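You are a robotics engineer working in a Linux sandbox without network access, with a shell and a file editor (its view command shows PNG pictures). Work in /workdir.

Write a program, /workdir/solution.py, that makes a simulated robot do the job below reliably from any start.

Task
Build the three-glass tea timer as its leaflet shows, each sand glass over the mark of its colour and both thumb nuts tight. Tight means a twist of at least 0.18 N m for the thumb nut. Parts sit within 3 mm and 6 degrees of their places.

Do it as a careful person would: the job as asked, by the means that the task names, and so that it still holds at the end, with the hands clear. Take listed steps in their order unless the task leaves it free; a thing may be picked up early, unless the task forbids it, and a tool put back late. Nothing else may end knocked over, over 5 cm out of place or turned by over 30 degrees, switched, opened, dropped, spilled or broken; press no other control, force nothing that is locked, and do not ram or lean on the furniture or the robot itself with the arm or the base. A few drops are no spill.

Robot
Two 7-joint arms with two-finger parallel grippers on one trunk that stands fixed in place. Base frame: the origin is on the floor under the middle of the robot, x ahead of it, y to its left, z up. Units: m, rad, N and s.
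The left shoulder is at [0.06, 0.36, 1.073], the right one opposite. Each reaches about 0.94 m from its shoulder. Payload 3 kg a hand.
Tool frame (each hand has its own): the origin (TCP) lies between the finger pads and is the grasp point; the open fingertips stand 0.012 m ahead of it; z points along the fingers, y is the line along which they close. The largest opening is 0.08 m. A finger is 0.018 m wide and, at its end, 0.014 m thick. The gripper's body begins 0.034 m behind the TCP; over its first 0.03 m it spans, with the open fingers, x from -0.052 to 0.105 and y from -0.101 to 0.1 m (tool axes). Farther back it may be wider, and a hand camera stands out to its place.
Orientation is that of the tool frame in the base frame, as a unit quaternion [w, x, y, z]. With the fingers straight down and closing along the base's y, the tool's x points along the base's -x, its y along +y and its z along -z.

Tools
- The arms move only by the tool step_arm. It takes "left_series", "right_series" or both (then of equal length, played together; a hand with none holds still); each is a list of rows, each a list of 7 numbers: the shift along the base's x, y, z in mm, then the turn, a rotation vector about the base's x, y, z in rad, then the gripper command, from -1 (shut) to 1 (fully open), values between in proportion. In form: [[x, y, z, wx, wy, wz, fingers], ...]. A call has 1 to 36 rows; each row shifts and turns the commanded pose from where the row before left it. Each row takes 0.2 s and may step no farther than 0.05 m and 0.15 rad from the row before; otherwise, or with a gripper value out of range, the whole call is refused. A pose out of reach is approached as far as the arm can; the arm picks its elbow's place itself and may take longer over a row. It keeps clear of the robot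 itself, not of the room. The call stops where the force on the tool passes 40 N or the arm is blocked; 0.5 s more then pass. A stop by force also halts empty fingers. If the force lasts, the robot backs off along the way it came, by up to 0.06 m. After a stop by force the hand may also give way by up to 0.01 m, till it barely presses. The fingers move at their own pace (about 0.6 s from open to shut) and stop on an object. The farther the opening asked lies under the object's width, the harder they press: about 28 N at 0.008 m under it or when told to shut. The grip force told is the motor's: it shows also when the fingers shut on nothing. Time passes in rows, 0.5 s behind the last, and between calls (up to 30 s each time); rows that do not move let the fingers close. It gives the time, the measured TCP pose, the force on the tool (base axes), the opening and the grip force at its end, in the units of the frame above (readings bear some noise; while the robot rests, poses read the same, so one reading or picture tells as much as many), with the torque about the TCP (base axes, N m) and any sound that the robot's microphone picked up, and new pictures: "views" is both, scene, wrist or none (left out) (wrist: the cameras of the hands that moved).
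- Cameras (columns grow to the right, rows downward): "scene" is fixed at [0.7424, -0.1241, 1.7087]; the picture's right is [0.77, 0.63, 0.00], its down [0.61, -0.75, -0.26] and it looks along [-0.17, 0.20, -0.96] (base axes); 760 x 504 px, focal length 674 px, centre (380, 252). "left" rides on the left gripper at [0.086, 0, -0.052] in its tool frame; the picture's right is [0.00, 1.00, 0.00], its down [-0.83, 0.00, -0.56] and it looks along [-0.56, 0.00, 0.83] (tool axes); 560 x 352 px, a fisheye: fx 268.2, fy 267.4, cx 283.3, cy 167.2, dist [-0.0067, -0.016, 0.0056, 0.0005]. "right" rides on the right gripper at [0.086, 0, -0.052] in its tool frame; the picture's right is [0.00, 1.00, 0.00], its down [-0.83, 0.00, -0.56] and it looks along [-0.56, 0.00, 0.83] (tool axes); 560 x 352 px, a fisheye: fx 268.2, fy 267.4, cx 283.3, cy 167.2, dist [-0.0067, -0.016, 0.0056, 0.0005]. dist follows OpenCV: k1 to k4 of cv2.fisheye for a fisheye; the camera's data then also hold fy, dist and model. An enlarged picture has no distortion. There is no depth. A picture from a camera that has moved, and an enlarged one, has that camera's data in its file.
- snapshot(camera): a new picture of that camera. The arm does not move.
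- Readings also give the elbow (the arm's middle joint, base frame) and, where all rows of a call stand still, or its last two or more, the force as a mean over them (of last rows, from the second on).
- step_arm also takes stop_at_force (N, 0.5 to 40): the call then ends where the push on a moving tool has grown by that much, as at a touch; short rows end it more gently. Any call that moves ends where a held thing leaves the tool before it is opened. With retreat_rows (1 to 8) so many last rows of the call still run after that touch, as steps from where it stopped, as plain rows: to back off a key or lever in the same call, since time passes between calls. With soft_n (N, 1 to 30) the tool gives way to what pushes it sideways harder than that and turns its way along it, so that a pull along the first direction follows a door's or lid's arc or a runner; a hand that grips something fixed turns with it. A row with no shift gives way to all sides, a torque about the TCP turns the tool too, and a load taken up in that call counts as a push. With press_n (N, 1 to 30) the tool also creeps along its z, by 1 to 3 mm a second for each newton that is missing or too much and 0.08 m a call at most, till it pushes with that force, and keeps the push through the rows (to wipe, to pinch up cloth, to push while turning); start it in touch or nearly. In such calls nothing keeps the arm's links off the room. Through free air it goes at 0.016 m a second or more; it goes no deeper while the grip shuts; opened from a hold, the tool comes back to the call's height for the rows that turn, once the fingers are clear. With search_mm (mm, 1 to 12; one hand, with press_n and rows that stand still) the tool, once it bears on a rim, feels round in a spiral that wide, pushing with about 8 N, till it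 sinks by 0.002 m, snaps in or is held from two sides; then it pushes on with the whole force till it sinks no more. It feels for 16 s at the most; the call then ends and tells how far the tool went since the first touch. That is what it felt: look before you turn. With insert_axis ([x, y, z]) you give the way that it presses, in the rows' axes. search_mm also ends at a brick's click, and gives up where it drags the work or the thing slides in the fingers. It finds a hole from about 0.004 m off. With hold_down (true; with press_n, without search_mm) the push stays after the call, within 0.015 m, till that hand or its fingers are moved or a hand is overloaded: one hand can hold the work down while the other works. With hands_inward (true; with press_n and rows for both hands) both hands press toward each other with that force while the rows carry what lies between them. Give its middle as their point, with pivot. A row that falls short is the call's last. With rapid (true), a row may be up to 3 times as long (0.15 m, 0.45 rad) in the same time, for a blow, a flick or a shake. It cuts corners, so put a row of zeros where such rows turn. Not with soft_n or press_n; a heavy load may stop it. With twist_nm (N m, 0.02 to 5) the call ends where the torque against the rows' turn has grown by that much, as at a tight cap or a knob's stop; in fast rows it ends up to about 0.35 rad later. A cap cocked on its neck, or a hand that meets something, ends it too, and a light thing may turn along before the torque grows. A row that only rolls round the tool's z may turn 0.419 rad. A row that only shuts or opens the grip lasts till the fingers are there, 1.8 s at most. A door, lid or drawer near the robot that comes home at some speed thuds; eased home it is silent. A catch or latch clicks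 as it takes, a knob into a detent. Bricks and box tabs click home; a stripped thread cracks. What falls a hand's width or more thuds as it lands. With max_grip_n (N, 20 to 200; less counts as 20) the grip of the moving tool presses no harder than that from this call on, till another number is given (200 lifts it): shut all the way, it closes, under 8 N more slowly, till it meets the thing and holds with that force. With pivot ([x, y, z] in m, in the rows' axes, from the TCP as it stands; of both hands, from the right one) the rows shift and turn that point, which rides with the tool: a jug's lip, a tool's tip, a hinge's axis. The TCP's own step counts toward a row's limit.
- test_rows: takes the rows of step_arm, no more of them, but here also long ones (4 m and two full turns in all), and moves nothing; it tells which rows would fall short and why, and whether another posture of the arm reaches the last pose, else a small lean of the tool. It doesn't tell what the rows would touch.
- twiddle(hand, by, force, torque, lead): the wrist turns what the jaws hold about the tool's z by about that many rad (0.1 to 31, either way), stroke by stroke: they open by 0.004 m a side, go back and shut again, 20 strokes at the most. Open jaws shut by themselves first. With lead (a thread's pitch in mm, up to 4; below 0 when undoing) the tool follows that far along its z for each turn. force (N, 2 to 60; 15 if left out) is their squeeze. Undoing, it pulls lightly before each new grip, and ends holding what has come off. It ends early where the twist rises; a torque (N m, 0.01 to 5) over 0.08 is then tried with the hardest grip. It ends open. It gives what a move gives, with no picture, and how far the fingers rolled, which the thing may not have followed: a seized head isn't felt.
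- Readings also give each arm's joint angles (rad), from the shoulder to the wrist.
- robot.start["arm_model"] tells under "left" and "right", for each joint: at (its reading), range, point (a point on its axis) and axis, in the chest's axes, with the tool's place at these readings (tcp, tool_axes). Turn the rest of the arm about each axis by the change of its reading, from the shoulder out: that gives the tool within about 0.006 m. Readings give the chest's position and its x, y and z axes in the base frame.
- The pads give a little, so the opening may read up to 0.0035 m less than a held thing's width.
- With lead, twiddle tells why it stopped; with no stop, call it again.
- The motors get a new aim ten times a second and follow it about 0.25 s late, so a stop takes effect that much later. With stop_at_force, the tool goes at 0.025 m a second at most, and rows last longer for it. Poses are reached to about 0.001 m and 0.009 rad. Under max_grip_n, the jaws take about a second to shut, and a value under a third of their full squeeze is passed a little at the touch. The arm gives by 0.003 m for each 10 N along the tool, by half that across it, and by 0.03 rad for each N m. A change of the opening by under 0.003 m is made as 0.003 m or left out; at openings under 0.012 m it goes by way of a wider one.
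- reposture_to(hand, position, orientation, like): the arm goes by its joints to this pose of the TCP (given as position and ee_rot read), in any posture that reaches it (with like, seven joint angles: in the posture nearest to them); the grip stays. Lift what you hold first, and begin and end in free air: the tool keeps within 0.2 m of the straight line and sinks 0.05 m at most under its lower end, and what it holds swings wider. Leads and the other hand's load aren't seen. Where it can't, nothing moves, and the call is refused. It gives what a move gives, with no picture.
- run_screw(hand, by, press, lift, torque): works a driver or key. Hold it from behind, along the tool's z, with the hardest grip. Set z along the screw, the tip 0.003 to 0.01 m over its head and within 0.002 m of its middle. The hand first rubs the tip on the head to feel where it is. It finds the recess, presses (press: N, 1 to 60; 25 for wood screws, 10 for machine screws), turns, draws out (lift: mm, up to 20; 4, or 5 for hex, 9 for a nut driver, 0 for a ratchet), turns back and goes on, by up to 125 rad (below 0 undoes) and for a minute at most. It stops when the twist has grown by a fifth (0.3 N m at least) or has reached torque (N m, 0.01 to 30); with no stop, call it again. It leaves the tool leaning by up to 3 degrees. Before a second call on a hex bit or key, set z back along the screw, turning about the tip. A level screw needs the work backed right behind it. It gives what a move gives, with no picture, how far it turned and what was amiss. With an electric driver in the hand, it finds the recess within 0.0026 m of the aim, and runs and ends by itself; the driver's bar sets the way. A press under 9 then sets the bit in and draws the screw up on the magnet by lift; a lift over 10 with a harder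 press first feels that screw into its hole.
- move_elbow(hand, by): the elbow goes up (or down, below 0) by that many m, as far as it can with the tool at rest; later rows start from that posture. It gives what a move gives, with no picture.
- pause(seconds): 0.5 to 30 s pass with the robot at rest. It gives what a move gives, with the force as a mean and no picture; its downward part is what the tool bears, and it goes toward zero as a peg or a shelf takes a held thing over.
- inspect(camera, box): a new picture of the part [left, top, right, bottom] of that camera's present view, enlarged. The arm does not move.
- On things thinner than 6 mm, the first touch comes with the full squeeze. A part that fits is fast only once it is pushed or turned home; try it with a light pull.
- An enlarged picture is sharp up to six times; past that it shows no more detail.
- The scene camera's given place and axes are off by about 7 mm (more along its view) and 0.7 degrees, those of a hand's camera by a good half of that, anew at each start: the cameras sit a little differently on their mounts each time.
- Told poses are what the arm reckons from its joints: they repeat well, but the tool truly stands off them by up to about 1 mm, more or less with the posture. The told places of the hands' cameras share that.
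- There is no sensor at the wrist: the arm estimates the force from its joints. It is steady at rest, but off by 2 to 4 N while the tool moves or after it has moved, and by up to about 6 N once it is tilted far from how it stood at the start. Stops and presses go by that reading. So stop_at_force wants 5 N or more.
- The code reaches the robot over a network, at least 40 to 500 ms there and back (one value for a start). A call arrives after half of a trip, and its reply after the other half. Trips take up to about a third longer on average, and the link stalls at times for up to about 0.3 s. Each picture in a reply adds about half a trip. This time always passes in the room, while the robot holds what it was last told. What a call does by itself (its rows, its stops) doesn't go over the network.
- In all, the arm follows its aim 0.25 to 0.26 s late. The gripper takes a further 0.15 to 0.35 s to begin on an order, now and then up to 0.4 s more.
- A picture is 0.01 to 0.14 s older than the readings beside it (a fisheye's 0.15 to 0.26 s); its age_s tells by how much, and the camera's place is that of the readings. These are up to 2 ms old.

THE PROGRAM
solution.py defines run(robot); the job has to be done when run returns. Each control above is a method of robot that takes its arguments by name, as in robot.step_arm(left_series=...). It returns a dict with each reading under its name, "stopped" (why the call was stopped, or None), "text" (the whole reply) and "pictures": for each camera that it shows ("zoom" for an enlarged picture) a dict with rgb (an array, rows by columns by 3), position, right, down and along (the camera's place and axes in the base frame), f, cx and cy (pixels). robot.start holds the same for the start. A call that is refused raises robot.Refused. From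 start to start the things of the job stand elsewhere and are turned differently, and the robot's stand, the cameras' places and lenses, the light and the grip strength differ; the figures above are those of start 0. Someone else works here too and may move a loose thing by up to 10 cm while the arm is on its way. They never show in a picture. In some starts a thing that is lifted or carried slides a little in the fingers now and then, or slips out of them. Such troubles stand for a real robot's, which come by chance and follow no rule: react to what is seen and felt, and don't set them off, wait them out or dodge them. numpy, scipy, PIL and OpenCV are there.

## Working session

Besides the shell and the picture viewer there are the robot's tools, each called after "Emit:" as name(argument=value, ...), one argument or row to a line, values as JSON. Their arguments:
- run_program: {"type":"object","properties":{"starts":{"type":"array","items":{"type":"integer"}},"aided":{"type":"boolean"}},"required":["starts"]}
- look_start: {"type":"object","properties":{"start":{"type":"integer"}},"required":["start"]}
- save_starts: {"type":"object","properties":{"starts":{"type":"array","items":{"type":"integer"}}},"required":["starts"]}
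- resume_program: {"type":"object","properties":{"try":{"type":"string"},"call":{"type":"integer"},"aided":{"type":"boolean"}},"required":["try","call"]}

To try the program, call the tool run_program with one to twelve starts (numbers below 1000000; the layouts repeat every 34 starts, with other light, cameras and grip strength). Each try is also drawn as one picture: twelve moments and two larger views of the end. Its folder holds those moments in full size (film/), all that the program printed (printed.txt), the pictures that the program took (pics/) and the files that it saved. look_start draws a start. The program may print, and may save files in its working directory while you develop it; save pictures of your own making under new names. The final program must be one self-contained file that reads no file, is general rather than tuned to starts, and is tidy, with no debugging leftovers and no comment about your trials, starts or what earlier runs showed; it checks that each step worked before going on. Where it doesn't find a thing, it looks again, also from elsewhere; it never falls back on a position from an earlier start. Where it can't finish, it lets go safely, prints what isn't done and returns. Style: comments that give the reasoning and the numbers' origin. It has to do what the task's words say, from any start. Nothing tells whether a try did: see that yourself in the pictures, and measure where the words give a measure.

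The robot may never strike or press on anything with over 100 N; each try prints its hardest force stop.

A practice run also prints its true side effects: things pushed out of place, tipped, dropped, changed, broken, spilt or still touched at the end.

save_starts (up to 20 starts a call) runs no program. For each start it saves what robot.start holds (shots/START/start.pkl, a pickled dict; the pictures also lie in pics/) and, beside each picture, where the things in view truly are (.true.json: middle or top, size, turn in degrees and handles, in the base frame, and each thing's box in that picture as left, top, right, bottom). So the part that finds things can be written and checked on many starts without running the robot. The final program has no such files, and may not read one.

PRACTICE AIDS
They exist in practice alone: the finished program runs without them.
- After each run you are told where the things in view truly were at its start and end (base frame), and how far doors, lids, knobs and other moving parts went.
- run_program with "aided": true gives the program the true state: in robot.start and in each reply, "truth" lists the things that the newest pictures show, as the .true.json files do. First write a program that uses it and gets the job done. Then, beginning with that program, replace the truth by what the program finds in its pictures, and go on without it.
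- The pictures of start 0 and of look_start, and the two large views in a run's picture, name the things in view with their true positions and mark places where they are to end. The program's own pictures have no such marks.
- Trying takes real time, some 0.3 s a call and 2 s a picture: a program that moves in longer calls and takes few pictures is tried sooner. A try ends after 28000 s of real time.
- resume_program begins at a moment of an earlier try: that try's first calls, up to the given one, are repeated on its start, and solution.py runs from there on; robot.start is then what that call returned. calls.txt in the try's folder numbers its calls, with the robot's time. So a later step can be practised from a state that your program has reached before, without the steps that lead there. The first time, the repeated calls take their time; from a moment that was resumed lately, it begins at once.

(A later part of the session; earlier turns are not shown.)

```bash
cd /workdir; sed -n 270,520p dev/h_job.py; cat dev/z_dev.py; cat tmp/ed.py
```

```text
        self.check_hold(arm)
        self.see_load(arm, view)
        return self.see_timer(arm, view)

    def fit_in(self, move):
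        arm, seat, how = move.arm, move.seat, HANDLING[move.seat.kind]
        for probe in PROBES:
            if not self.line_up(move):
                return self.follow_timer(arm)
            offset = turn_z(move.place.yaw) @ [*probe, 0] / 1000
            hover, ready = (pose_for(arm.load, self.bench.on(seat, height), move.place.yaw).shifted(offset)
                            for height in (HOVER, how.entry + 0.004))
            arm.move(hover.at_height(arm.aim.p[2]), hover, step=0.02)
            seated = arm.lower(hover.p[2] - ready.p[2]) < 0.001
            self.check_hold(arm)
            if seated:
                arm.settle(ready, arm.load.p)
                if seat.kind == "nut" and self.start_nut(move):
                    return None
                if seat.kind != "nut" and self.push_home(arm, how):
                    return self.leave_seated(arm, seat)
            self.check_hold(arm)
            arm.move(arm.aim.at_height(hover.p[2]), step=0.01)
        self.planner.snags.append((arm, move.place))
        return None

    def push_home(self, arm, how):
        """From 4 mm over the entry, slowly through it, then 2 mm past the seat. Gives whether it got there."""
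        return arm.lower(0.009, step=0.002) < 0.002 and arm.lower(how.entry - how.rest - 0.003) < 0.0045

    def see_seated(self, arm, seat, height=None):
        """Measure the timer and the part in its seat. Gives how far that is off its place, and its share."""
        view = look(arm, np.vstack([self.bench.base.corners(), self.bench.on(seat).corners()]))
        timer_seen = self.see_timer(arm, view)
        [found], share = fit([view], [self.bench.on(seat, height)], (0.7, 0.7, 3, 1, 1, 1), self.bench.emptied(seat).things)
        if not timer_seen and share < SEEN:
            raise Lost("the timer is not where it was")
        return found.p - self.bench.on(seat).p, share

    def leave_seated(self, arm, seat):
        self.bench = self.bench.plus(arm.held, seat)
        self.let_go(arm, HANDLING[seat.kind])
        offset, share = self.see_seated(arm, seat)
        if share < SEEN or np.linalg.norm(offset) > 0.003:
            self.bench = self.bench.emptied(seat)
            raise Lost(f"the {seat.name} is not in its seat")

    # ------------------------------------------------------------------------ the nuts
    def start_nut(self, move):
        """Set the nut on its rod, give it one stroke and try it with a light pull, which lifts
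        that end of the timer if the thread has caught. Gives whether it has."""
        arm, seat = move.arm, move.seat
        arm.lower(0.011, step=0.002)
        arm.move(arm.aim.shifted(up(-0.001)))
        self.check_hold(arm)
        nut, start = arm.load.carried_by(arm.aim.p, arm.aim.R), arm.aim.yaw
        stroke = [pose_for(arm.load, replace(nut, R=np.eye(3)), start - angle).shifted(up(-NUT_PITCH * angle / 360))
                  for angle in np.arange(7.5, move.stroke + 1, 7.5)]
        arm.move(*stroke, turn=8)
        arm.move(stroke[-1].shifted(up(0.007)), step=0.002)
        rod = self.bench.base.point(seat.x, 0, ROD_TOP)
        view = look(arm, self.bench.base.corners())
        [base, *_], share = fit([view], self.bench.timer, (1, 1, 4, 1, 1.5, 4), self.around(arm, self.bench.timer), rod, self.bench.base.R)
        if arm.holds(HANDLING["nut"].width):        # or else it has drawn itself out of the fingers, and was fast, too
            if share > SEEN and base.point(seat.x, 0, ROD_TOP)[2] - rod[2] < 0.002:
                return False
            arm.move(stroke[-1].shifted(up(0.001)), step=0.002)
        self.bench, self.slack[seat] = self.bench.plus(nut, seat), NUT_TRAVEL - NUT_PITCH * move.stroke / 360
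        self.let_go(arm, HANDLING["nut"])
        self.check_nut(arm, seat)
        return True

    def check_nut(self, arm, seat):
        """The camera tells its height to 0.7 mm only, so the count stands unless the two plainly disagree."""
        offset, share = self.see_seated(arm, seat, BAR_TOP + NUT_TRAVEL / 2)
        if share < PERHAPS:
            self.bench = self.bench.emptied(seat)
            raise Lost("there is no nut on the rod")
        if abs(offset[2] - self.slack[seat]) > 0.002:
            self.slack[seat] = np.clip(offset[2] - 0.0007, 0, NUT_TRAVEL)

    def slide_timer(self, arm, poses, goal):
        how, was = HANDLING["bar"], self.bench.base
        self.use(arm)
        arm.ask_opening(how.opening)
        self.travel(arm, poses[0].shifted(up(0.05)))
        if not self.see_timer(arm, look(arm, was.corners())):
            raise Lost("the timer is not where it was")
        poses = [replace(pose, p=pose.p + self.bench.base.p - was.p, yaw=pose.yaw + wrap(self.bench.base.yaw - was.yaw)) for pose in poses]
        arm.move(poses[0].shifted(up(0.05)))
        if arm.lower(0.05) < 0.003:
            arm.settle(poses[0])
            arm.set_opening(0.0)
            if arm.holds(how.width):
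                held = self.bench.base.seen_from(arm.position, turn_z(arm.aim.yaw))
                arm.move(*poses[1:], step=0.004, turn=3)
                self.bench = self.bench.plus(held.carried_by(arm.position, turn_z(arm.aim.yaw)).settled(self.bench.table))
        self.let_go(arm, replace(how, look=0.05))
        if not self.see_timer(arm, look(arm, goal.corners())) or flat_distance(self.bench.base.point(ROD_X), goal.point(ROD_X)) > 0.01:
            self.planner.snags.append((arm, poses[0]))
            raise Lost("the timer did not slide along")

    def press(self, arm, force):
        """Each pad has a step at the TCP's level. Gripped below it, the nut bears a press on that step."""
        before, level, press = arm["wrist_force"][2], arm.aim.p[2], 0.0
        for _ in range(3):
            if abs(force - press) > 1.5 and level - arm.aim.p[2] < 0.012:
                arm.move(arm.aim.shifted(up((press - force) / STIFFNESS)), step=0.003)
                press = arm.call("pause", seconds=0.5)[f"{arm.name}_wrist_force"][2] - before

    def stroke(self, plan, seat, angle, turn, press=0):
        """Grip the nut, turn it and let go. Gives the twist at the end. The wrist's own reading is far too coarse, but
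        the helper feels how the timer's far end presses on it, a known lever away. What it reads jumps by 1 or 2 N now
        and then, so only a push counts that has come with the stroke and goes with the grip."""
        arm, grasp = plan.arm, self.bench.on(seat).p + HANDLING["nut"].holds[0]
        arm.move(replace(arm.aim, yaw=plan.first.yaw), turn=20)
        arm.settle(replace(plan.first, p=grasp + up(self.slack[seat] + (0.0035 if press else 0.001))))
        forces = [plan.helper["wrist_force"]]
        arm.set_opening(0.0)
        if not arm.holds(HANDLING["nut"].width):
            raise Lost("the nut was not caught")
        self.press(arm, press)
        advance = min(NUT_PITCH * angle / 360, self.slack[seat])
        stop = arm.move(replace(arm.aim.shifted(up(-advance)), yaw=arm.aim.yaw - angle), turn=turn)
        if stop or arm.position[2] - FINGERTIP < self.bench.table + BAR_TOP + 0.001:      # on the bar, they would turn that instead
            raise Lost(f"the fingers did not stay on the nut ({stop or 'they slid down'})")
        self.slack[seat] -= advance
        forces.append(plan.helper["wrist_force"])
        arm.ease_off()
        arm.set_opening(0.036)
        before, during, after = np.array([*forces, plan.helper["wrist_force"]]) @ swing_of(self.bench.base, seat)
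        return 2 * ROD_X * (during - max(before, after))

    def screw_home(self, plan, seat):
        """Long strokes while the nut runs free. Then short ones, as slipping fingers work it aside; its twist
        grows by 0.005 N m a degree. Gives the second highest twist, as a single one may be a fluke."""
        while self.slack[seat] > NUT_PITCH / 8:
            self.stroke(plan, seat, min(plan.stroke, 360 * self.slack[seat] / NUT_PITCH), 15)
        twists = [0.0, 0.0]
        for press in PRESSES:
            if twists[-2] < WELL_TIGHT:
                self.see_timer(plan.arm, look(plan.arm))
                twists = sorted([*twists, self.stroke(plan, seat, 100, 5, press)])
        return twists[-2]

    def tighten(self, seats):
        """Tighten the one of those nuts that is easier to get at."""
        plan, seat = min(((self.planner.tightening(self.bench, seat), seat) for seat in seats), key=lambda way: way[0].cost)
        if plan.slide:
            self.slide_timer(*plan.slide)
            plan = self.planner.steadied(self.bench, seat)
        if plan.arm is None:
            raise Lost("the two hands cannot get at the timer together")
        arm, helper = plan.arm, plan.helper
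        self.use(helper)
        helper.ask_opening(0.0)
        self.travel(helper, plan.stop.shifted(up(0.05)))
        if helper.lower(0.05) > 0.003:
            self.planner.snags.append((helper, plan.stop))
            raise Lost("the fingers met something on their way down beside the bar")
        helper.waits, self.bench = True, replace(self.bench, helper=helper.balls(plan.stop))
        try:
            self.use(arm)
            arm.ask_opening(HANDLING["nut"].opening)
            self.travel(arm, plan.first.shifted(up(0.04)))
            self.check_nut(arm, seat)
            arm.move(replace(plan.first, p=self.bench.on(seat).p + HANDLING["nut"].holds[0] + up(0.04)))
            arm.lower(0.039 - self.slack[seat])
            twist = self.screw_home(plan, seat)
            self.let_go(arm, HANDLING["nut"])
            self.check_nut(arm, seat)
            if self.slack[seat] > NUT_PITCH:
                raise Lost("the nut has not come down on the bar")
            self.twists[seat] = twist
        finally:        # whatever has happened, the hands leave one after the other
            arm.ease_off()
            arm.set_opening(HANDLING["nut"].opening)
            self.park(arm)
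            helper.waits, self.planner.active = False, helper
            self.bench = replace(self.bench, helper=np.zeros((0, 4)))
            helper.move(plan.stop.shifted(0.004 * swing_of(self.bench.base, seat)), plan.stop.shifted(up(0.05)), step=0.01)

    # ------------------------------------------------------------------------ all of it
    def slack_nuts(self):
        return [seat for seat in NUT_SEATS if seat not in self.twists]

    def next_step(self):
        if not self.bench.empty_seats():
            return self.tighten(self.slack_nuts())
        if self.holder:
            return self.go_on_with_load(self.holder)
        seats, move = self.bench.next_seats(), None
        doubtful = [part for part in self.bench.loose if part.name == seats[0].name and not part.sure]
        if doubtful:
            return self.examine(doubtful[0])
        if not self.site_checked and all(seat.kind == "pillar" for seat in self.bench.filled):      # glasses would fall out
            self.site_checked, move = True, self.planner.base_move(self.bench)
        if not move and not self.bench.marks and seats[0].kind == "glass":
            return self.read_marks()
        move = move or self.planner.step(self.bench)[0]
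        if move.arm is None:
            raise Lost(f"no {seats[0].name} is to be seen within reach")
        self.pick(move)
        return self.fit_in(move) if move.seat else self.put_down(move)

    def go_on_with_load(self, arm):
        move = self.planner.step(self.bench, arm.held)[0] if arm.load.kind != "base" else Move()
        return self.fit_in(move) if move.seat else self.put_down(move) if move.arm else self.put_away(arm)

    def put_away(self, arm):
        """Set the load down wherever there is room."""
        held = arm.held
        move = self.planner.carry(self.bench, held, self.planner.places(self.bench, held, 10) or [held.settled(self.bench.table)])
        return self.put_down(move) if move.arm else self.empty_hand(arm)

    def work(self):
        lost = True
        for _ in range(80):     # it takes a dozen steps when nothing goes amiss
            try:
                if lost:
                    self.take_stock()
                lost = False
                self.next_step()
            except Lost as trouble:
                print(f"Looking again: {trouble}.")
                lost = True
            if self.surveys > 14 or not self.slack_nuts():
                break

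    def finish(self):
        """Leave the hands empty and clear, and tell how things stand."""
        try:
            if self.holder:
                self.put_away(self.holder)
        except Lost:
            self.empty_hand(self.planner.active)
        for arm in sorted(self.arms, key=lambda arm: arm is not self.planner.active):
            self.park(arm)
        if self.bench is None:
            return print("Not done: nothing of the timer was found.")
        to_do = [f"fit a {seat.name}" for seat in self.bench.empty_seats()]
        to_do += ["tighten a nut" for seat in NUT_SEATS if self.twists.get(seat, 0.0) < TIGHT]
        if to_do:
            return print(f"Not done, or not shown to be: {', '.join(to_do)}.")
        return print(f"The timer is built; its nuts bore {' and '.join(f'{twist:.2f}' for twist in self.twists.values())} N m.")


def run(robot):
    job = Job(robot)
    job.work()
    job.finish()


# ======== development wrapper
import sys, time, pickle, traceback, os
np.set_printoptions(suppress=True, precision=4, linewidth=200)
CAP = 1700; LOG = []; STATE = dict(t=0.0, n=0, calls=0, truth={}, job=None)
def log(*a):
    with open('log.txt', 'a') as f: f.write(f"[{STATE['t']:.0f} #{STATE['calls']}] " + ' '.join(str(x) for x in a) + '\n')
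_call = Arm.call
def call(self, control, **k):
    try: r = _call(self, control, **k)
    except Lost as e: log('   refused', str(e)[:200]); raise
    STATE['t'] = r.get('t', STATE['t']); STATE['calls'] += 1
    if r.get('truth'): STATE['truth'] = r['truth']
    if r.get('stopped'): log('   stop', self.name, self['position'], self['wrist_force'], r['stopped'][:70])
    if STATE['t'] > CAP: raise TimeoutError('dev cap')
    if control == 'reposture_to': log('   reposture', self.name, self['position'], self['joint angles'], self['elbow'])
    txt = r.get('text', '')
    for line in txt.splitlines():
        if any(w in line.lower() for w in ('sound', 'heard', 'fell short', 'out of reach', 'thud', 'click', 'crack')): log('   text', line[:200])
    return r
Arm.call = call
NAMES = {'base': 'timer base', 'pillar': 'timer pillar', 'bar': 'timer top bar', 'nut': 'thumb nut'}
HALF = {'base': 0.063, 'pillar': 0.045, 'bar': 0.005, 'nut': 0.008, 'glass': 0.0525}
def nearest_truth(p):
    n = NAMES.get(p.kind) or f'{p.colour} sand glass'; c = p.point(0, 0, HALF[p.kind])
    T = [t for t in STATE['truth'] or [] if t['name'] == n]
    return (min(T, key=lambda t: np.linalg.norm(c - t['centre'])), c) if T else (None, c)
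def vs_truth(p):
    if p.kind not in HALF: return ''
    t, c = nearest_truth(p)
    if not t: return ''
    return f"err {np.round(1000 * (c - t['centre']), 1)}" + (f" {wrap(p.yaw - t['yaw'], 180):.1f}" if p.kind in ('base', 'bar') else '') + (f" tilt {t['tilt']}" if t.get('tilt') else '')
def overlay(view, parts, others):
    im = (np.clip(view.rgb[:, :, ::-1] / 255, 0, 1) ** 0.7 * 255).astype(np.uint8).copy()
    for o in all_outlines([view], parts, others):
        for u in view.pixels(o.points): cv2.circle(im, tuple(int(v) for v in np.round(u * 16)), 12, (0, 255, 0), -1, cv2.LINE_AA, 4)
    return im
pk = lambda L: [(q.kind, q.p, q.R, q.colour) for q in L]
def pv(v):
    pic = dict(v.picture); pic['rgb'] = cv2.imencode('.jpg', pic['rgb'], [1, 97])[1]
    return dict(pic=pic, hand=v.arm.name, err=v.arm.camera_error, col=v.arm.table_colour, w=v.opening)
_fit = fit
def fit(views, parts, spread, others=(), pivot=None, frame=np.eye(3)):
    out, share = _fit(views, parts, spread, others, pivot, frame)
    who = sys._getframe(1).f_code.co_name
    if who in ('pick', 'see_timer', 'see_load', 'see_seated', 'start_nut'):
        STATE['n'] += 1; n = STATE['n']
        d = (out[0].p - parts[0].p) @ frame * 1000; r = np.degrees(Rotation.from_matrix(out[0].R @ parts[0].R.T).as_rotvec()) @ frame
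        log(f'   fit{n} {who} {parts[0].name} {share:.2f} d {np.round(d, 1)} r {np.round(r, 1)}', vs_truth(out[0]))
        cv2.imwrite(f'fit{n:03d}.jpg', overlay(views[0], out, others))
        pickle.dump(dict(pv(views[0]), parts=pk(parts), others=pk(others), spread=spread, pivot=pivot, frame=frame, truth=STATE['truth']), open(f'fit{n:03d}.pkl', 'wb'))
    return out, share
_hir = how_it_rests
def how_it_rests(views, part, bench):
    t0 = time.process_time(); r = _hir(views, part, bench); STATE['n'] += 1; n = STATE['n']
    log(f'   rest{n}', part.name, part.middle, f'lean {part.lean:.0f} ->', (r.middle, f'lean {r.lean:.0f}', vs_truth(r)) if r else None, f'cpu {time.process_time() - t0:.0f}')
    for i, v in enumerate(views): cv2.imwrite(f'rest{n:03d}_{i}.jpg', overlay(v, [r or part], bench.timer))
    pickle.dump(dict(views=[pv(v) for v in views], part=pk([part]), table=bench.table, timer=pk(bench.timer), loose=pk(bench.loose), fixtures=pk(bench.fixtures), truth=STATE['truth']), open(f'rest{n:03d}.pkl', 'wb'))
    return r
def traced(cls, name, show):
    f = getattr(cls, name)
    def g(self, *a, **k):
        t0 = time.process_time(); r = f(self, *a, **k); log(name, show(self, r, *a), f'cpu {time.process_time() - t0:.0f}' if time.process_time() - t0 > 3 else ''); return r
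    setattr(cls, name, g)
def fm(m): return 'none' if m is None or m.arm is None else f"{m.arm.name} {m.part.name} {m.part.middle} lean {m.part.lean:.0f} -> {m.seat or (m.target.middle, round(m.target.lean))} tilt {m.pick.tilt if m.pick else 0:.0f}>{m.place.tilt:.0f} yaw {m.pick.yaw if m.pick else 0:.0f}>{m.place.yaw:.0f} cost {m.cost:.1f}"
def before(cls, name, show):
    f = getattr(cls, name)
    def g(self, *a, **k):
        log('>', name, show(self, *a)); return f(self, *a, **k)
    setattr(cls, name, g)
def rel(s, seat):
    (n, _), (b, _) = nearest_truth(s.bench.on(seat)), nearest_truth(s.bench.base)
    return f"rel {wrap(n['yaw'] - b['yaw']):.1f} nz {n['centre'][2]:.4f} byaw {b['yaw']:.1f}" if n and b else ''
before(Job, 'pick', lambda s, m: fm(m)); before(Job, 'fit_in', lambda s, m: ''); before(Job, 'put_down', lambda s, m: fm(m)); before(Job, 'tighten', lambda s, m: m)
before(Job, 'follow_timer', lambda s, m: ''); before(Job, 'examine', lambda s, p: (p.name, p.middle, round(p.lean))); before(Job, 'take_stock', lambda s: ''); before(Job, 'finish', lambda s: '')
traced(Job, 'pick', lambda s, r, m: (m.arm['width'], m.arm['grip_force']))
traced(Job, 'read_marks', lambda s, r: s.bench.marks)
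traced(Job, 'start_nut', lambda s, r, m: (r, m.arm['position'], m.stroke, rel(s, m.seat)))
def stroke_show(s, r, p, seat, angle, turn, press=0):
    return f"{angle:.0f} P{press} T {r:.3f} slack {s.slack[seat]:.4f} z {p.arm['position'][2]} {rel(s, seat)} Fh {p.helper['wrist_force']} g {STATE.get('g')}"
traced(Job, 'stroke', stroke_show)
_press = Job.press
def press(s, a, f):
    _press(s, a, f); STATE['g'] = a['grip_force']
    if f: log('press', f"{f} z {a['position'][2]} F {a['wrist_force']}")
Job.press = press
traced(Job, 'check_nut', lambda s, r, a, seat: f"{s.slack[seat]:.4f} {rel(s, seat)}")
traced(Job, 'slide_timer', lambda s, r, a, poses, goal: f"{a.name} goal {goal.p} {goal.yaw:.0f} got {s.bench.base.p} {s.bench.base.yaw:.0f}")
def fs(p): return 'none' if p.arm is None else f"{p.arm.name} cost {p.cost:.1f} first {p.first.p} {p.first.yaw:.0f} stroke {p.stroke} stop {p.stop.p} {p.stop.yaw:.0f} {p.stop.tilt:.0f}" + (f" slide {p.slide[0].name} {p.slide[2].p} {p.slide[2].yaw:.0f}" if p.slide else '')
before(Job, 'screw_home', lambda s, p, seat: (fs(p), seat.x))
traced(Job, 'tighten', lambda s, r, seats: s.twists.values())
traced(Job, 'take_stock', lambda s, r: ([a.strength for a in s.arms], [(p.name, p.middle.round(3), round(p.lean), p.sure, vs_truth(p)) for p in s.bench.loose if not p.sure]))
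traced(Arm, 'lower', lambda s, r, d, **k: f"{d:.4f} missing {r:.4f} at {s['position']} F {s['wrist_force']}")
traced(Arm, 'settle', lambda s, r, pose, point=np.zeros(3): f"miss {np.round(1000 * (pose.p + pose.R @ point - s.position - s.orientation @ point), 1)} {np.round(np.degrees(Rotation.from_matrix(pose.R @ s.orientation.T).as_rotvec()), 1)}")
traced(Planner, 'base_move', lambda s, r, b: fm(r))
traced(Survey, 'find', lambda s, r, model, *a: f"{model[0].name} z {model[0].p[2]:.3f} lean {model[0].lean:.0f} {r[1]:.2f} " + (f"{r[0][0].p} {r[0][0].yaw:.0f}" if r[0] else ''))
_cal = calibrate
def calibrate(arm, views, base):
    b, q = _cal(arm, views, base); log('calibrate', arm.name, f'{q:.2f}', arm.camera_error, b.p, vs_truth(b)); return b, q
_inv = Survey.inventory
def inventory(self, bench, held):
    b = _inv(self, bench, held); k = STATE['job'].surveys
    im = np.zeros((300, 400, 3), np.uint8); im[b.on_table > 0] = 80
    for pts, col in [(b.clutter, (0, 0, 255))] + [(p.surface(), (255, 128, 0) if p in b.fixtures else (0, 255, 0)) for p in b.things]:
        for x in pts: cv2.circle(im, (int((x[1] + 0.6) / CELL), int((x[0] - 0.2) / CELL)), int(col[2] > 0), col, -1)
    cv2.imwrite(f'map{k}.png', im)
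    for i, v in enumerate(self.views): cv2.imwrite(f'survey{k}_{i}.jpg', overlay(v, [*b.timer, *b.loose], b.fixtures))
    pickle.dump(dict(views=[dict(pic=v.picture, hand=v.arm.name, err=v.arm.camera_error, col=v.arm.table_colour, w=v.opening) for v in self.views], table=self.table, timer=pk(b.timer), fixtures=pk(b.fixtures), loose=pk(b.loose), filled=[(s.kind, s.x, s.colour) for s in b.filled], marks=b.marks, clutter=b.clutter, on_table=b.on_table, truth=STATE['truth']), open(f'survey{k}.pkl', 'wb'))
    return b
Survey.inventory = inventory
_init = Job.__init__
def init(self, robot): _init(self, robot); STATE['job'] = self
Job.__init__ = init
_print = print
def print(*a): log('PRINT', *a); _print(f"[{STATE['t']:.0f}]", *a)
_run = run
def run(robot):
    try: _run(robot)
    except Exception: print(traceback.format_exc()[-700:])
def sub(f, a, b, n=1):
    f='/workdir/'+f
    s=open(f).read(); assert s.count(a)>=1, (f,a); assert n!=1 or s.count(a)==1, (f,a,s.count(a)); open(f,'w').write(s.replace(a,b))
def between(f, a, b, new):
    f='/workdir/'+f
    s=open(f).read(); i=s.index(a); j=s.index(b,i); open(f,'w').write(s[:i]+new+s[j:])
A,B,C,D,E,F,G,H,Z=[f'dev/{m}.py' for m in ['a_head','b_arm','c_parts','d_bench','e_see','f_find','g_plan','h_job','z_dev']]
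```

```bash
cd /workdir; cat dev/e_see.py
```

```text
# ---------------------------------------------------------------------------- pictures
def ramp(value, low, high):
    return np.clip((value - low) / (high - low), 0, 1)


class View:
    """A hand camera's picture. Projections take in the hand's present calibration."""

    def __init__(self, arm, picture):
        self.arm, self.picture = arm, picture
        self.rgb = picture["rgb"].astype(np.float32)
        self.told_eye = np.array(picture["position"], float)
        axes = np.array([picture["right"], picture["down"], picture["along"]], float)
        self.told_axes = Rotation.from_matrix(axes).as_matrix()
        # The tool's pose follows from the camera's, which is told with more digits.
        self.tool_R = self.told_axes.T @ CAMERA_AXES
        self.tool_p = self.told_eye - self.tool_R @ CAMERA_AT
        self.opening = arm["width"]
        self.maps = {}

    @property
    def eye(self):
        return self.told_eye + self.arm.camera_error[:3] @ self.told_axes

    @property
    def axes(self):
        return Rotation.from_rotvec(self.arm.camera_error[3:]).as_matrix().T @ self.told_axes

    def pixels(self, points):
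        return lens_pixels(self.picture, (points - self.eye) @ self.axes.T)

    def shows(self, pixels, border=2):
        rows, columns = self.rgb.shape[:2]
        u, v = pixels[..., 0], pixels[..., 1]
        return (u > border) & (u < columns - 1 - border) & (v > border) & (v < rows - 1 - border)

    def fingers(self):
        """Both fingers as things that hide others."""
        half = self.opening / 2
        return [Part("finger", self.tool_p + self.tool_R @ [-FINGER_WIDTH / 2, y, FINGERTIP - 0.05], self.tool_R)
                for y in (half, -half - FINGER_DEPTH)]

    def pads(self):
        return Part("pads", self.tool_p, self.tool_R)

    def at(self, points, stuff):
        """The likeness at the points, and which are in sight: inside the lens's circle (58
        degrees) and ahead of the hand, which fills the picture beyond the fingertips."""
        rays = (points - self.eye) @ self.axes.T
        pixels = lens_pixels(self.picture, rays)
        seen = self.shows(pixels) & (rays[..., 2] > 0.53 * np.linalg.norm(rays, axis=-1)) & (rays[..., 1] < 0.26 * rays[..., 2])
        return sample(self.likeness(stuff), pixels), seen

    def likeness(self, stuff):
        """How much each pixel looks like the stuff, 0 to 1. Colours are taken as log ratios
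        to the table's, which takes out the light and the camera's colour cast."""
        if stuff not in self.maps:
            log = np.log((cv2.GaussianBlur(self.rgb, (0, 0), 0.8) + 6) / (self.arm.table_colour + 6))
            self.maps[stuff] = LIKENESS[stuff](
                bright=log[..., :2].mean(axis=2), blue=log[..., 2] - log[..., :2].mean(axis=2),
                green=log[..., 1] - log[..., 0]).astype(np.float32)
        return self.maps[stuff]


def look(arm, points=None, margin=0.012):
    """A new picture from the resting hand: all of it, or enlarged about the points."""
    arm.call("pause", seconds=0.5)      # the arm lags its aim by 0.25 s, and the picture by as much again
    if points is None:
        view = View(arm, arm.call("snapshot", camera=arm.name)["pictures"][arm.name])
    else:
        rays = ((points - arm.position) @ arm.orientation - CAMERA_AT) @ CAMERA_AXES.T - arm.camera_error[:3]
        pixels = lens_pixels(arm.lens, rays)
        border = (arm.lens["f"] * margin / np.linalg.norm(rays, axis=1))[:, None]
        size = np.array(arm.lens["rgb"].shape[1::-1])
        low, high = np.clip([(pixels - border).min(axis=0), (pixels + border).max(axis=0)], 0, size)
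        half = np.maximum((high - low) / 2, 47)      # the picture is sharp up to six times
        middle = np.clip((low + high) / 2, half, size - half)
        box = [int(v) for v in (*(middle - half), *(middle + half))]
        view = View(arm, arm.call("inspect", camera=arm.name, box=box)["pictures"]["zoom"])
    arm.reading_error += view.tool_p - arm.position
    return view


LIKENESS = {
    "table": lambda bright, blue, green: ramp(-np.hypot(blue, 2 * green), -0.3, -0.15) * ramp(bright, -0.9, -0.5),
    "walnut": lambda bright, blue, green: (ramp(0.4 * blue - green - 0.15 * bright, 0.04, 0.3)
                                           * ramp(-np.abs(blue + 0.05), -0.42, -0.25) * ramp(green, -0.5, -0.35)),
    "paper": lambda bright, blue, green: ramp(bright, -0.45, -0.15) * ramp(blue, 0.14, 0.26),
    "brass": lambda bright, blue, green: ramp(-blue, 0.08, 0.55) * ramp(-np.abs(green), -0.5, -0.3),
    "yellow": lambda bright, blue, green: ramp(-blue, 0.15, 0.8) * ramp(-np.abs(green + 0.05), -0.3, -0.15),
    "red": lambda bright, blue, green: ramp(-green, 0.27, 0.65),
    "green": lambda bright, blue, green: ramp(green, 0.25, 0.6),
    "steel": lambda bright, blue, green: ramp(blue, 0.05, 0.5),
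    "black": lambda bright, blue, green: ramp(-bright, -0.2, 1.0) * ramp(blue, 0.03, 0.18),
    "grey": lambda bright, blue, green: ramp(bright, -0.9, -0.2) * ramp(blue, 0.03, 0.18),
    "hole": lambda bright, blue, green: ramp(-bright, 0.0, 2.5),
}


def lens_pixels(lens, rays):
    """Pixels of rays given in camera axes, for a pinhole or an OpenCV fisheye."""
    across = np.maximum(np.hypot(rays[..., 0], rays[..., 1]), 1e-9)
    if lens.get("model") == "fisheye":
        angle = np.arctan2(across, rays[..., 2])
        radius = angle * np.polyval([*lens["dist"][::-1], 1.0], np.minimum(angle, 1.3) ** 2)
    else:
        radius = across / np.maximum(rays[..., 2], 1e-6)
    focal = np.array([lens["f"], lens.get("fy", lens["f"])])
    # The told centre counts from the picture's corner, array indices from a pixel's middle.
    return rays[..., :2] * (radius / across)[..., None] * focal + [lens["cx"] - 0.5, lens["cy"] - 0.5]


def sample(image, pixels):
    flat = np.clip(pixels, -5, 5000).reshape(-1, 2).astype(np.float32)
    padded = np.resize(flat, (-(-len(flat) // 1024), 1024, 2))      # remap takes only so long a side
    values = cv2.remap(image, padded, None, cv2.INTER_LINEAR, borderMode=cv2.BORDER_REPLICATE)
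    return values.reshape(-1, *image.shape[2:])[:len(flat)].reshape(pixels.shape[:-1] + image.shape[2:])


# ---------------------------------------------------------------------------- edge fitting
@dataclass
class Outline:
    """Points along the edges that one solid should show in one view."""
    view: View
    solid: Solid
    points: np.ndarray
    normals: np.ndarray     # outward, in the picture


OUTLINE_STEP = 4.0      # pixels between outline points


def outlines(view, part, others=()):
    eye, axes, found = view.eye, view.axes, []
    for solid in part.solids:
        corners = part.p + solid.corners @ part.R.T
        rays = (corners - eye) @ axes.T
        # A hole shows only from the side that it opens to, and its rim is tested just off the face.
        opens = (solid.stuff == "hole") * np.sign(solid.middle[2] - part.solids[0].middle[2]) * part.R[:, 2]
        if solid.stuff == "mirror" or rays[:, 2].min() < 0.005 or (opens.any() and opens @ unit(eye - corners[0]) < 0.25):
            continue
        flat = rays[:, :2] / rays[:, 2:]
        order = cv2.convexHull(flat.astype(np.float32), returnPoints=False)[:, 0]
        order = np.r_[order, order[0]]
        run = np.r_[0, np.cumsum(np.linalg.norm(np.diff(flat[order], axis=0), axis=1))]
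        at = np.arange(0, run[-1], OUTLINE_STEP / view.picture["f"])
        side = np.searchsorted(run, at, side="right") - 1
        a, b = corners[order[side]], corners[order[side + 1]]
        points = a + (b - a) * ((at - run[side]) / (run[side + 1] - run[side]))[:, None]
        pixels = view.pixels(points)
        along = unit(view.pixels(points + 1e-4 * unit(b - a)) - pixels)
        keep = view.shows(pixels, 5) & ~part.hides(eye, points + 0.002 * opens, but=solid)
        for other in [*others, *view.fingers()] if part.kind != "pads" else ():
            keep &= ~other.hides(eye, points)
        if keep.any():
            found.append(Outline(view, solid, points[keep], along[keep, ::-1] * [1, -1]))
    return found


def pixel_gradient(view, points, normals):
    """How far an edge moves along its normal, in pixels, for a shift of its point."""
    pixels = view.pixels(points)
    return np.stack([((view.pixels(points + 1e-4 * axis) - pixels) * normals).sum(axis=1) / 1e-4
                     for axis in np.eye(3)], axis=1)


def find_edges(outline, reach):
    """For each outline point: how far out along the normal the picture's edge lies, in
    pixels, and how sure that is (0 to 1)."""
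    view, normals = outline.view, outline.normals
    offsets = np.arange(-int(reach) - 3, int(reach) + 4)
    line = view.pixels(outline.points)[:, None] + offsets[:, None] * normals[:, None]
    band = line[None] + np.array([-1.5, 0, 1.5])[:, None, None, None] * (normals[:, None, ::-1] * [1, -1])
    colour = sample(view.rgb, band).mean(axis=0)
    like = sample(view.likeness(outline.solid.stuff), band).mean(axis=0)
    step = np.linalg.norm(colour[:, 2:] - colour[:, :-2], axis=2) / (colour.mean(axis=(1, 2)) + 20)[:, None]
    # An edge of the part has its stuff on the inner side only.
    fall = like[:, :-6] - like[:, 6:]
    peaks = (step[:, 2:-2] >= step[:, 1:-3]) & (step[:, 2:-2] > step[:, 3:-1])
    merit = peaks * ramp(fall, 0.02, 0.3) * ramp(step[:, 2:-2], 0.02, 0.3)
    best = np.argmax(merit * np.exp(-0.5 * (offsets[3:-3] / (0.8 * reach)) ** 2), axis=1)
    rows = np.arange(len(best))
    before, at, after = (step[rows, best + 1 + k] for k in range(3))
    between = np.clip(0.5 * (before - after) / np.minimum(before - 2 * at + after, -1e-6), -0.5, 0.5)
    return offsets[3:-3][best] + between, merit[rows, best]


@dataclass
class Edges:
    """Found edges as linear equations: direction . shift of the point = offset."""
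    points: np.ndarray
    directions: np.ndarray
    offsets: np.ndarray
    weights: np.ndarray
    lengths: np.ndarray     # how much outline each point stands for
    sharp: np.ndarray       # whether a clear edge lies right on it

    @classmethod
    def of(cls, outline, reach):
        gradient = pixel_gradient(outline.view, outline.points, outline.normals)
        scale = np.linalg.norm(gradient, axis=1)
        offsets, merit = find_edges(outline, max(reach * np.median(scale), 2.0))
        lengths = OUTLINE_STEP / scale
        # An edge is good to 0.2 mm or 0.4 px, and errors hang together over some 5 mm.
        weights = merit * np.minimum(lengths / 0.005, 1) / (0.0002 ** 2 + (0.4 / scale) ** 2)
        sharp = (merit > 0.08) & (np.abs(offsets) < np.hypot(0.0007 * scale, 0.8))
        return cls(outline.points, gradient / scale[:, None], offsets / scale, weights, lengths, sharp)

    def rates(self, pivot, frame):
        """How the offsets answer to shifts along and turns about the frame's axes."""
        return np.c_[self.directions @ frame, np.cross(self.points - pivot, self.directions) @ frame]


def robust_step(rates, edges, so_far, spread, reach):
    """Least squares step with a prior about the start; edges that don't agree lose their say."""
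    rates = np.vstack(rates) * spread
    offsets, weights = (np.concatenate([getattr(e, name) for e in edges]) for name in ("offsets", "weights"))
    step = np.zeros(len(spread))
    for scale in reach * np.array([1.0, 0.5, 0.3, 0.3]):
        w = weights / (1 + ((offsets - rates @ step) / scale) ** 2) ** 2
        step = np.linalg.solve(rates.T @ (rates * w[:, None]) + np.eye(len(spread)),
                               rates.T @ (w * offsets) - so_far / np.maximum(spread, 1e-9))
    return step * spread


def moved(parts, change, pivot, frame):
    """The parts after a shift and a turn about the pivot, both given in the frame's axes."""
    turn = Rotation.from_rotvec(frame @ change[3:]).as_matrix()
    return [replace(part, p=pivot + turn @ (part.p - pivot) + frame @ change[:3], R=turn @ part.R) for part in parts]


def all_outlines(views, parts, others):
    return [outline for view in views for part in parts
            for outline in outlines(view, part, [*others, *(q for q in parts if q is not part)])]


def search(views, parts, spread, others, pivot, frame):
    """Of many changes drawn from the spread, the one that has the most of each stuff just inside
    its outline and the least just outside. Each round draws closer about the best so far."""
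    best, draws = np.zeros(6), np.random.default_rng(0).standard_normal((5, 400, 6))
    draws[:, 0] = 0
    for narrowing, draw in zip((1.0, 0.8, 0.45, 0.25, 0.12), draws):
        changes = draw * spread * narrowing
        turns = Rotation.from_rotvec(changes[:, 3:] @ frame.T).as_matrix()
        centre, tolerance = pivot + frame @ best[:3], max(0.6 * narrowing * spread[:3].max(), 0.0007)
        score, count = np.zeros(len(changes)), 1
        for outline in all_outlines(views, moved(parts, best, pivot, frame), others):
            points, normals, view = outline.points[::3], outline.normals[::3], outline.view
            pixels = view.pixels(centre + (points - centre) @ turns.transpose(0, 2, 1) + (changes[:, :3] @ frame.T)[:, None])
            gap = max(min(tolerance, outline.solid.size / 4) * view.picture["f"] / np.linalg.norm(points[0] - view.eye), 1.5)
            like = view.likeness(outline.solid.stuff)
            across = normals * gap * np.resize([1.0, 0.3, 0.6], (len(points), 1))       # mixed, so the score has a peak
            score += np.maximum(sample(like, pixels - across) - sample(like, pixels + across), 0).sum(axis=1)
            count += len(points)
        unlikely = (((best + changes) / np.maximum(spread, 1e-9)) ** 2).sum(axis=1)
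        best = best + changes[np.argmax(score / count - 0.004 * unlikely)]
    return best


def sharpness(edges):
    """The share of the expected outline that the pictures bear out."""
    return sum(e.lengths @ e.sharp for e in edges) / (sum(e.lengths.sum() for e in edges) + 0.004)


def fit(views, parts, spread, others=(), pivot=None, frame=np.eye(3)):
    """Move the parts as one body till their outlines lie on the pictures' edges. The spread
    (mm, then degrees, in the frame's axes) says how far off they may be. Gives the moved
    parts and the share of their outline that was found."""
    spread = np.r_[np.multiply(spread[:3], 0.001), np.radians(spread[3:])]
    pivot = parts[0].middle if pivot is None else pivot
    change, edges = search(views, parts, spread, others, pivot, frame), []
    for reach in (0.003, 0.0015, 0.001, 0.001):
        edges = [Edges.of(outline, reach) for outline in all_outlines(views, moved(parts, change, pivot, frame), others)]
        if edges:
            rates = [e.rates(pivot + frame @ change[:3], frame) for e in edges]
            change = change + robust_step(rates, edges, change, spread, reach)
    return moved(parts, change, pivot, frame), sharpness(edges)


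def evidence(views, part, others):
    """The length of outline that the pictures bear out, less the length that they don't. Unlike
    the share, it favours the guess that explains more."""
    edges = [Edges.of(outline, 0.001) for outline in all_outlines(views, [part], others)]
    return sum(e.lengths @ (2 * e.sharp - 1) for e in edges)


def calibrate(arm, views, base):
    """Find how the camera truly sits on the hand, from pictures of the shut pads and of the base
    from several sides. Gives the base and the share of the outlines that was found."""
    arm.camera_error = np.zeros(6)
    first = views[0]
    [pads], _ = fit([first], [first.pads()], (5, 5, 5, 0, 0, 0))
    arm.camera_error[:3] = first.told_axes @ (first.tool_p - pads.p)
    [base], _ = fit(views, [base], (8, 8, 8, 0, 0, 4))
    # The base's place and yaw, then the mount: told to be off by about 4 mm and 0.4 degrees.
    spread = np.r_[0.01, 0.01, 0.01, 0, 0, 0.1, [0.005] * 3, [0.008] * 3]
    edges = []
    for reach in (0.004, 0.003, 0.002, 0.001, 0.001):
        edges, rates = [], []
        for view in views:
            for part, moves in ((base, 1), (view.pads(), 0)):
                for outline in outlines(view, part):
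                    edges.append(Edges.of(outline, reach))
                    rates.append(np.c_[moves * edges[-1].rates(base.p, np.eye(3)),
                                       -edges[-1].rates(view.eye, view.told_axes.T)])
        step = robust_step(rates, edges, np.r_[np.zeros(6), arm.camera_error], spread, reach)
        [base] = moved([base], step[:6], base.p, np.eye(3))
        arm.camera_error = arm.camera_error + step[6:]
    return base, sharpness(edges)
```

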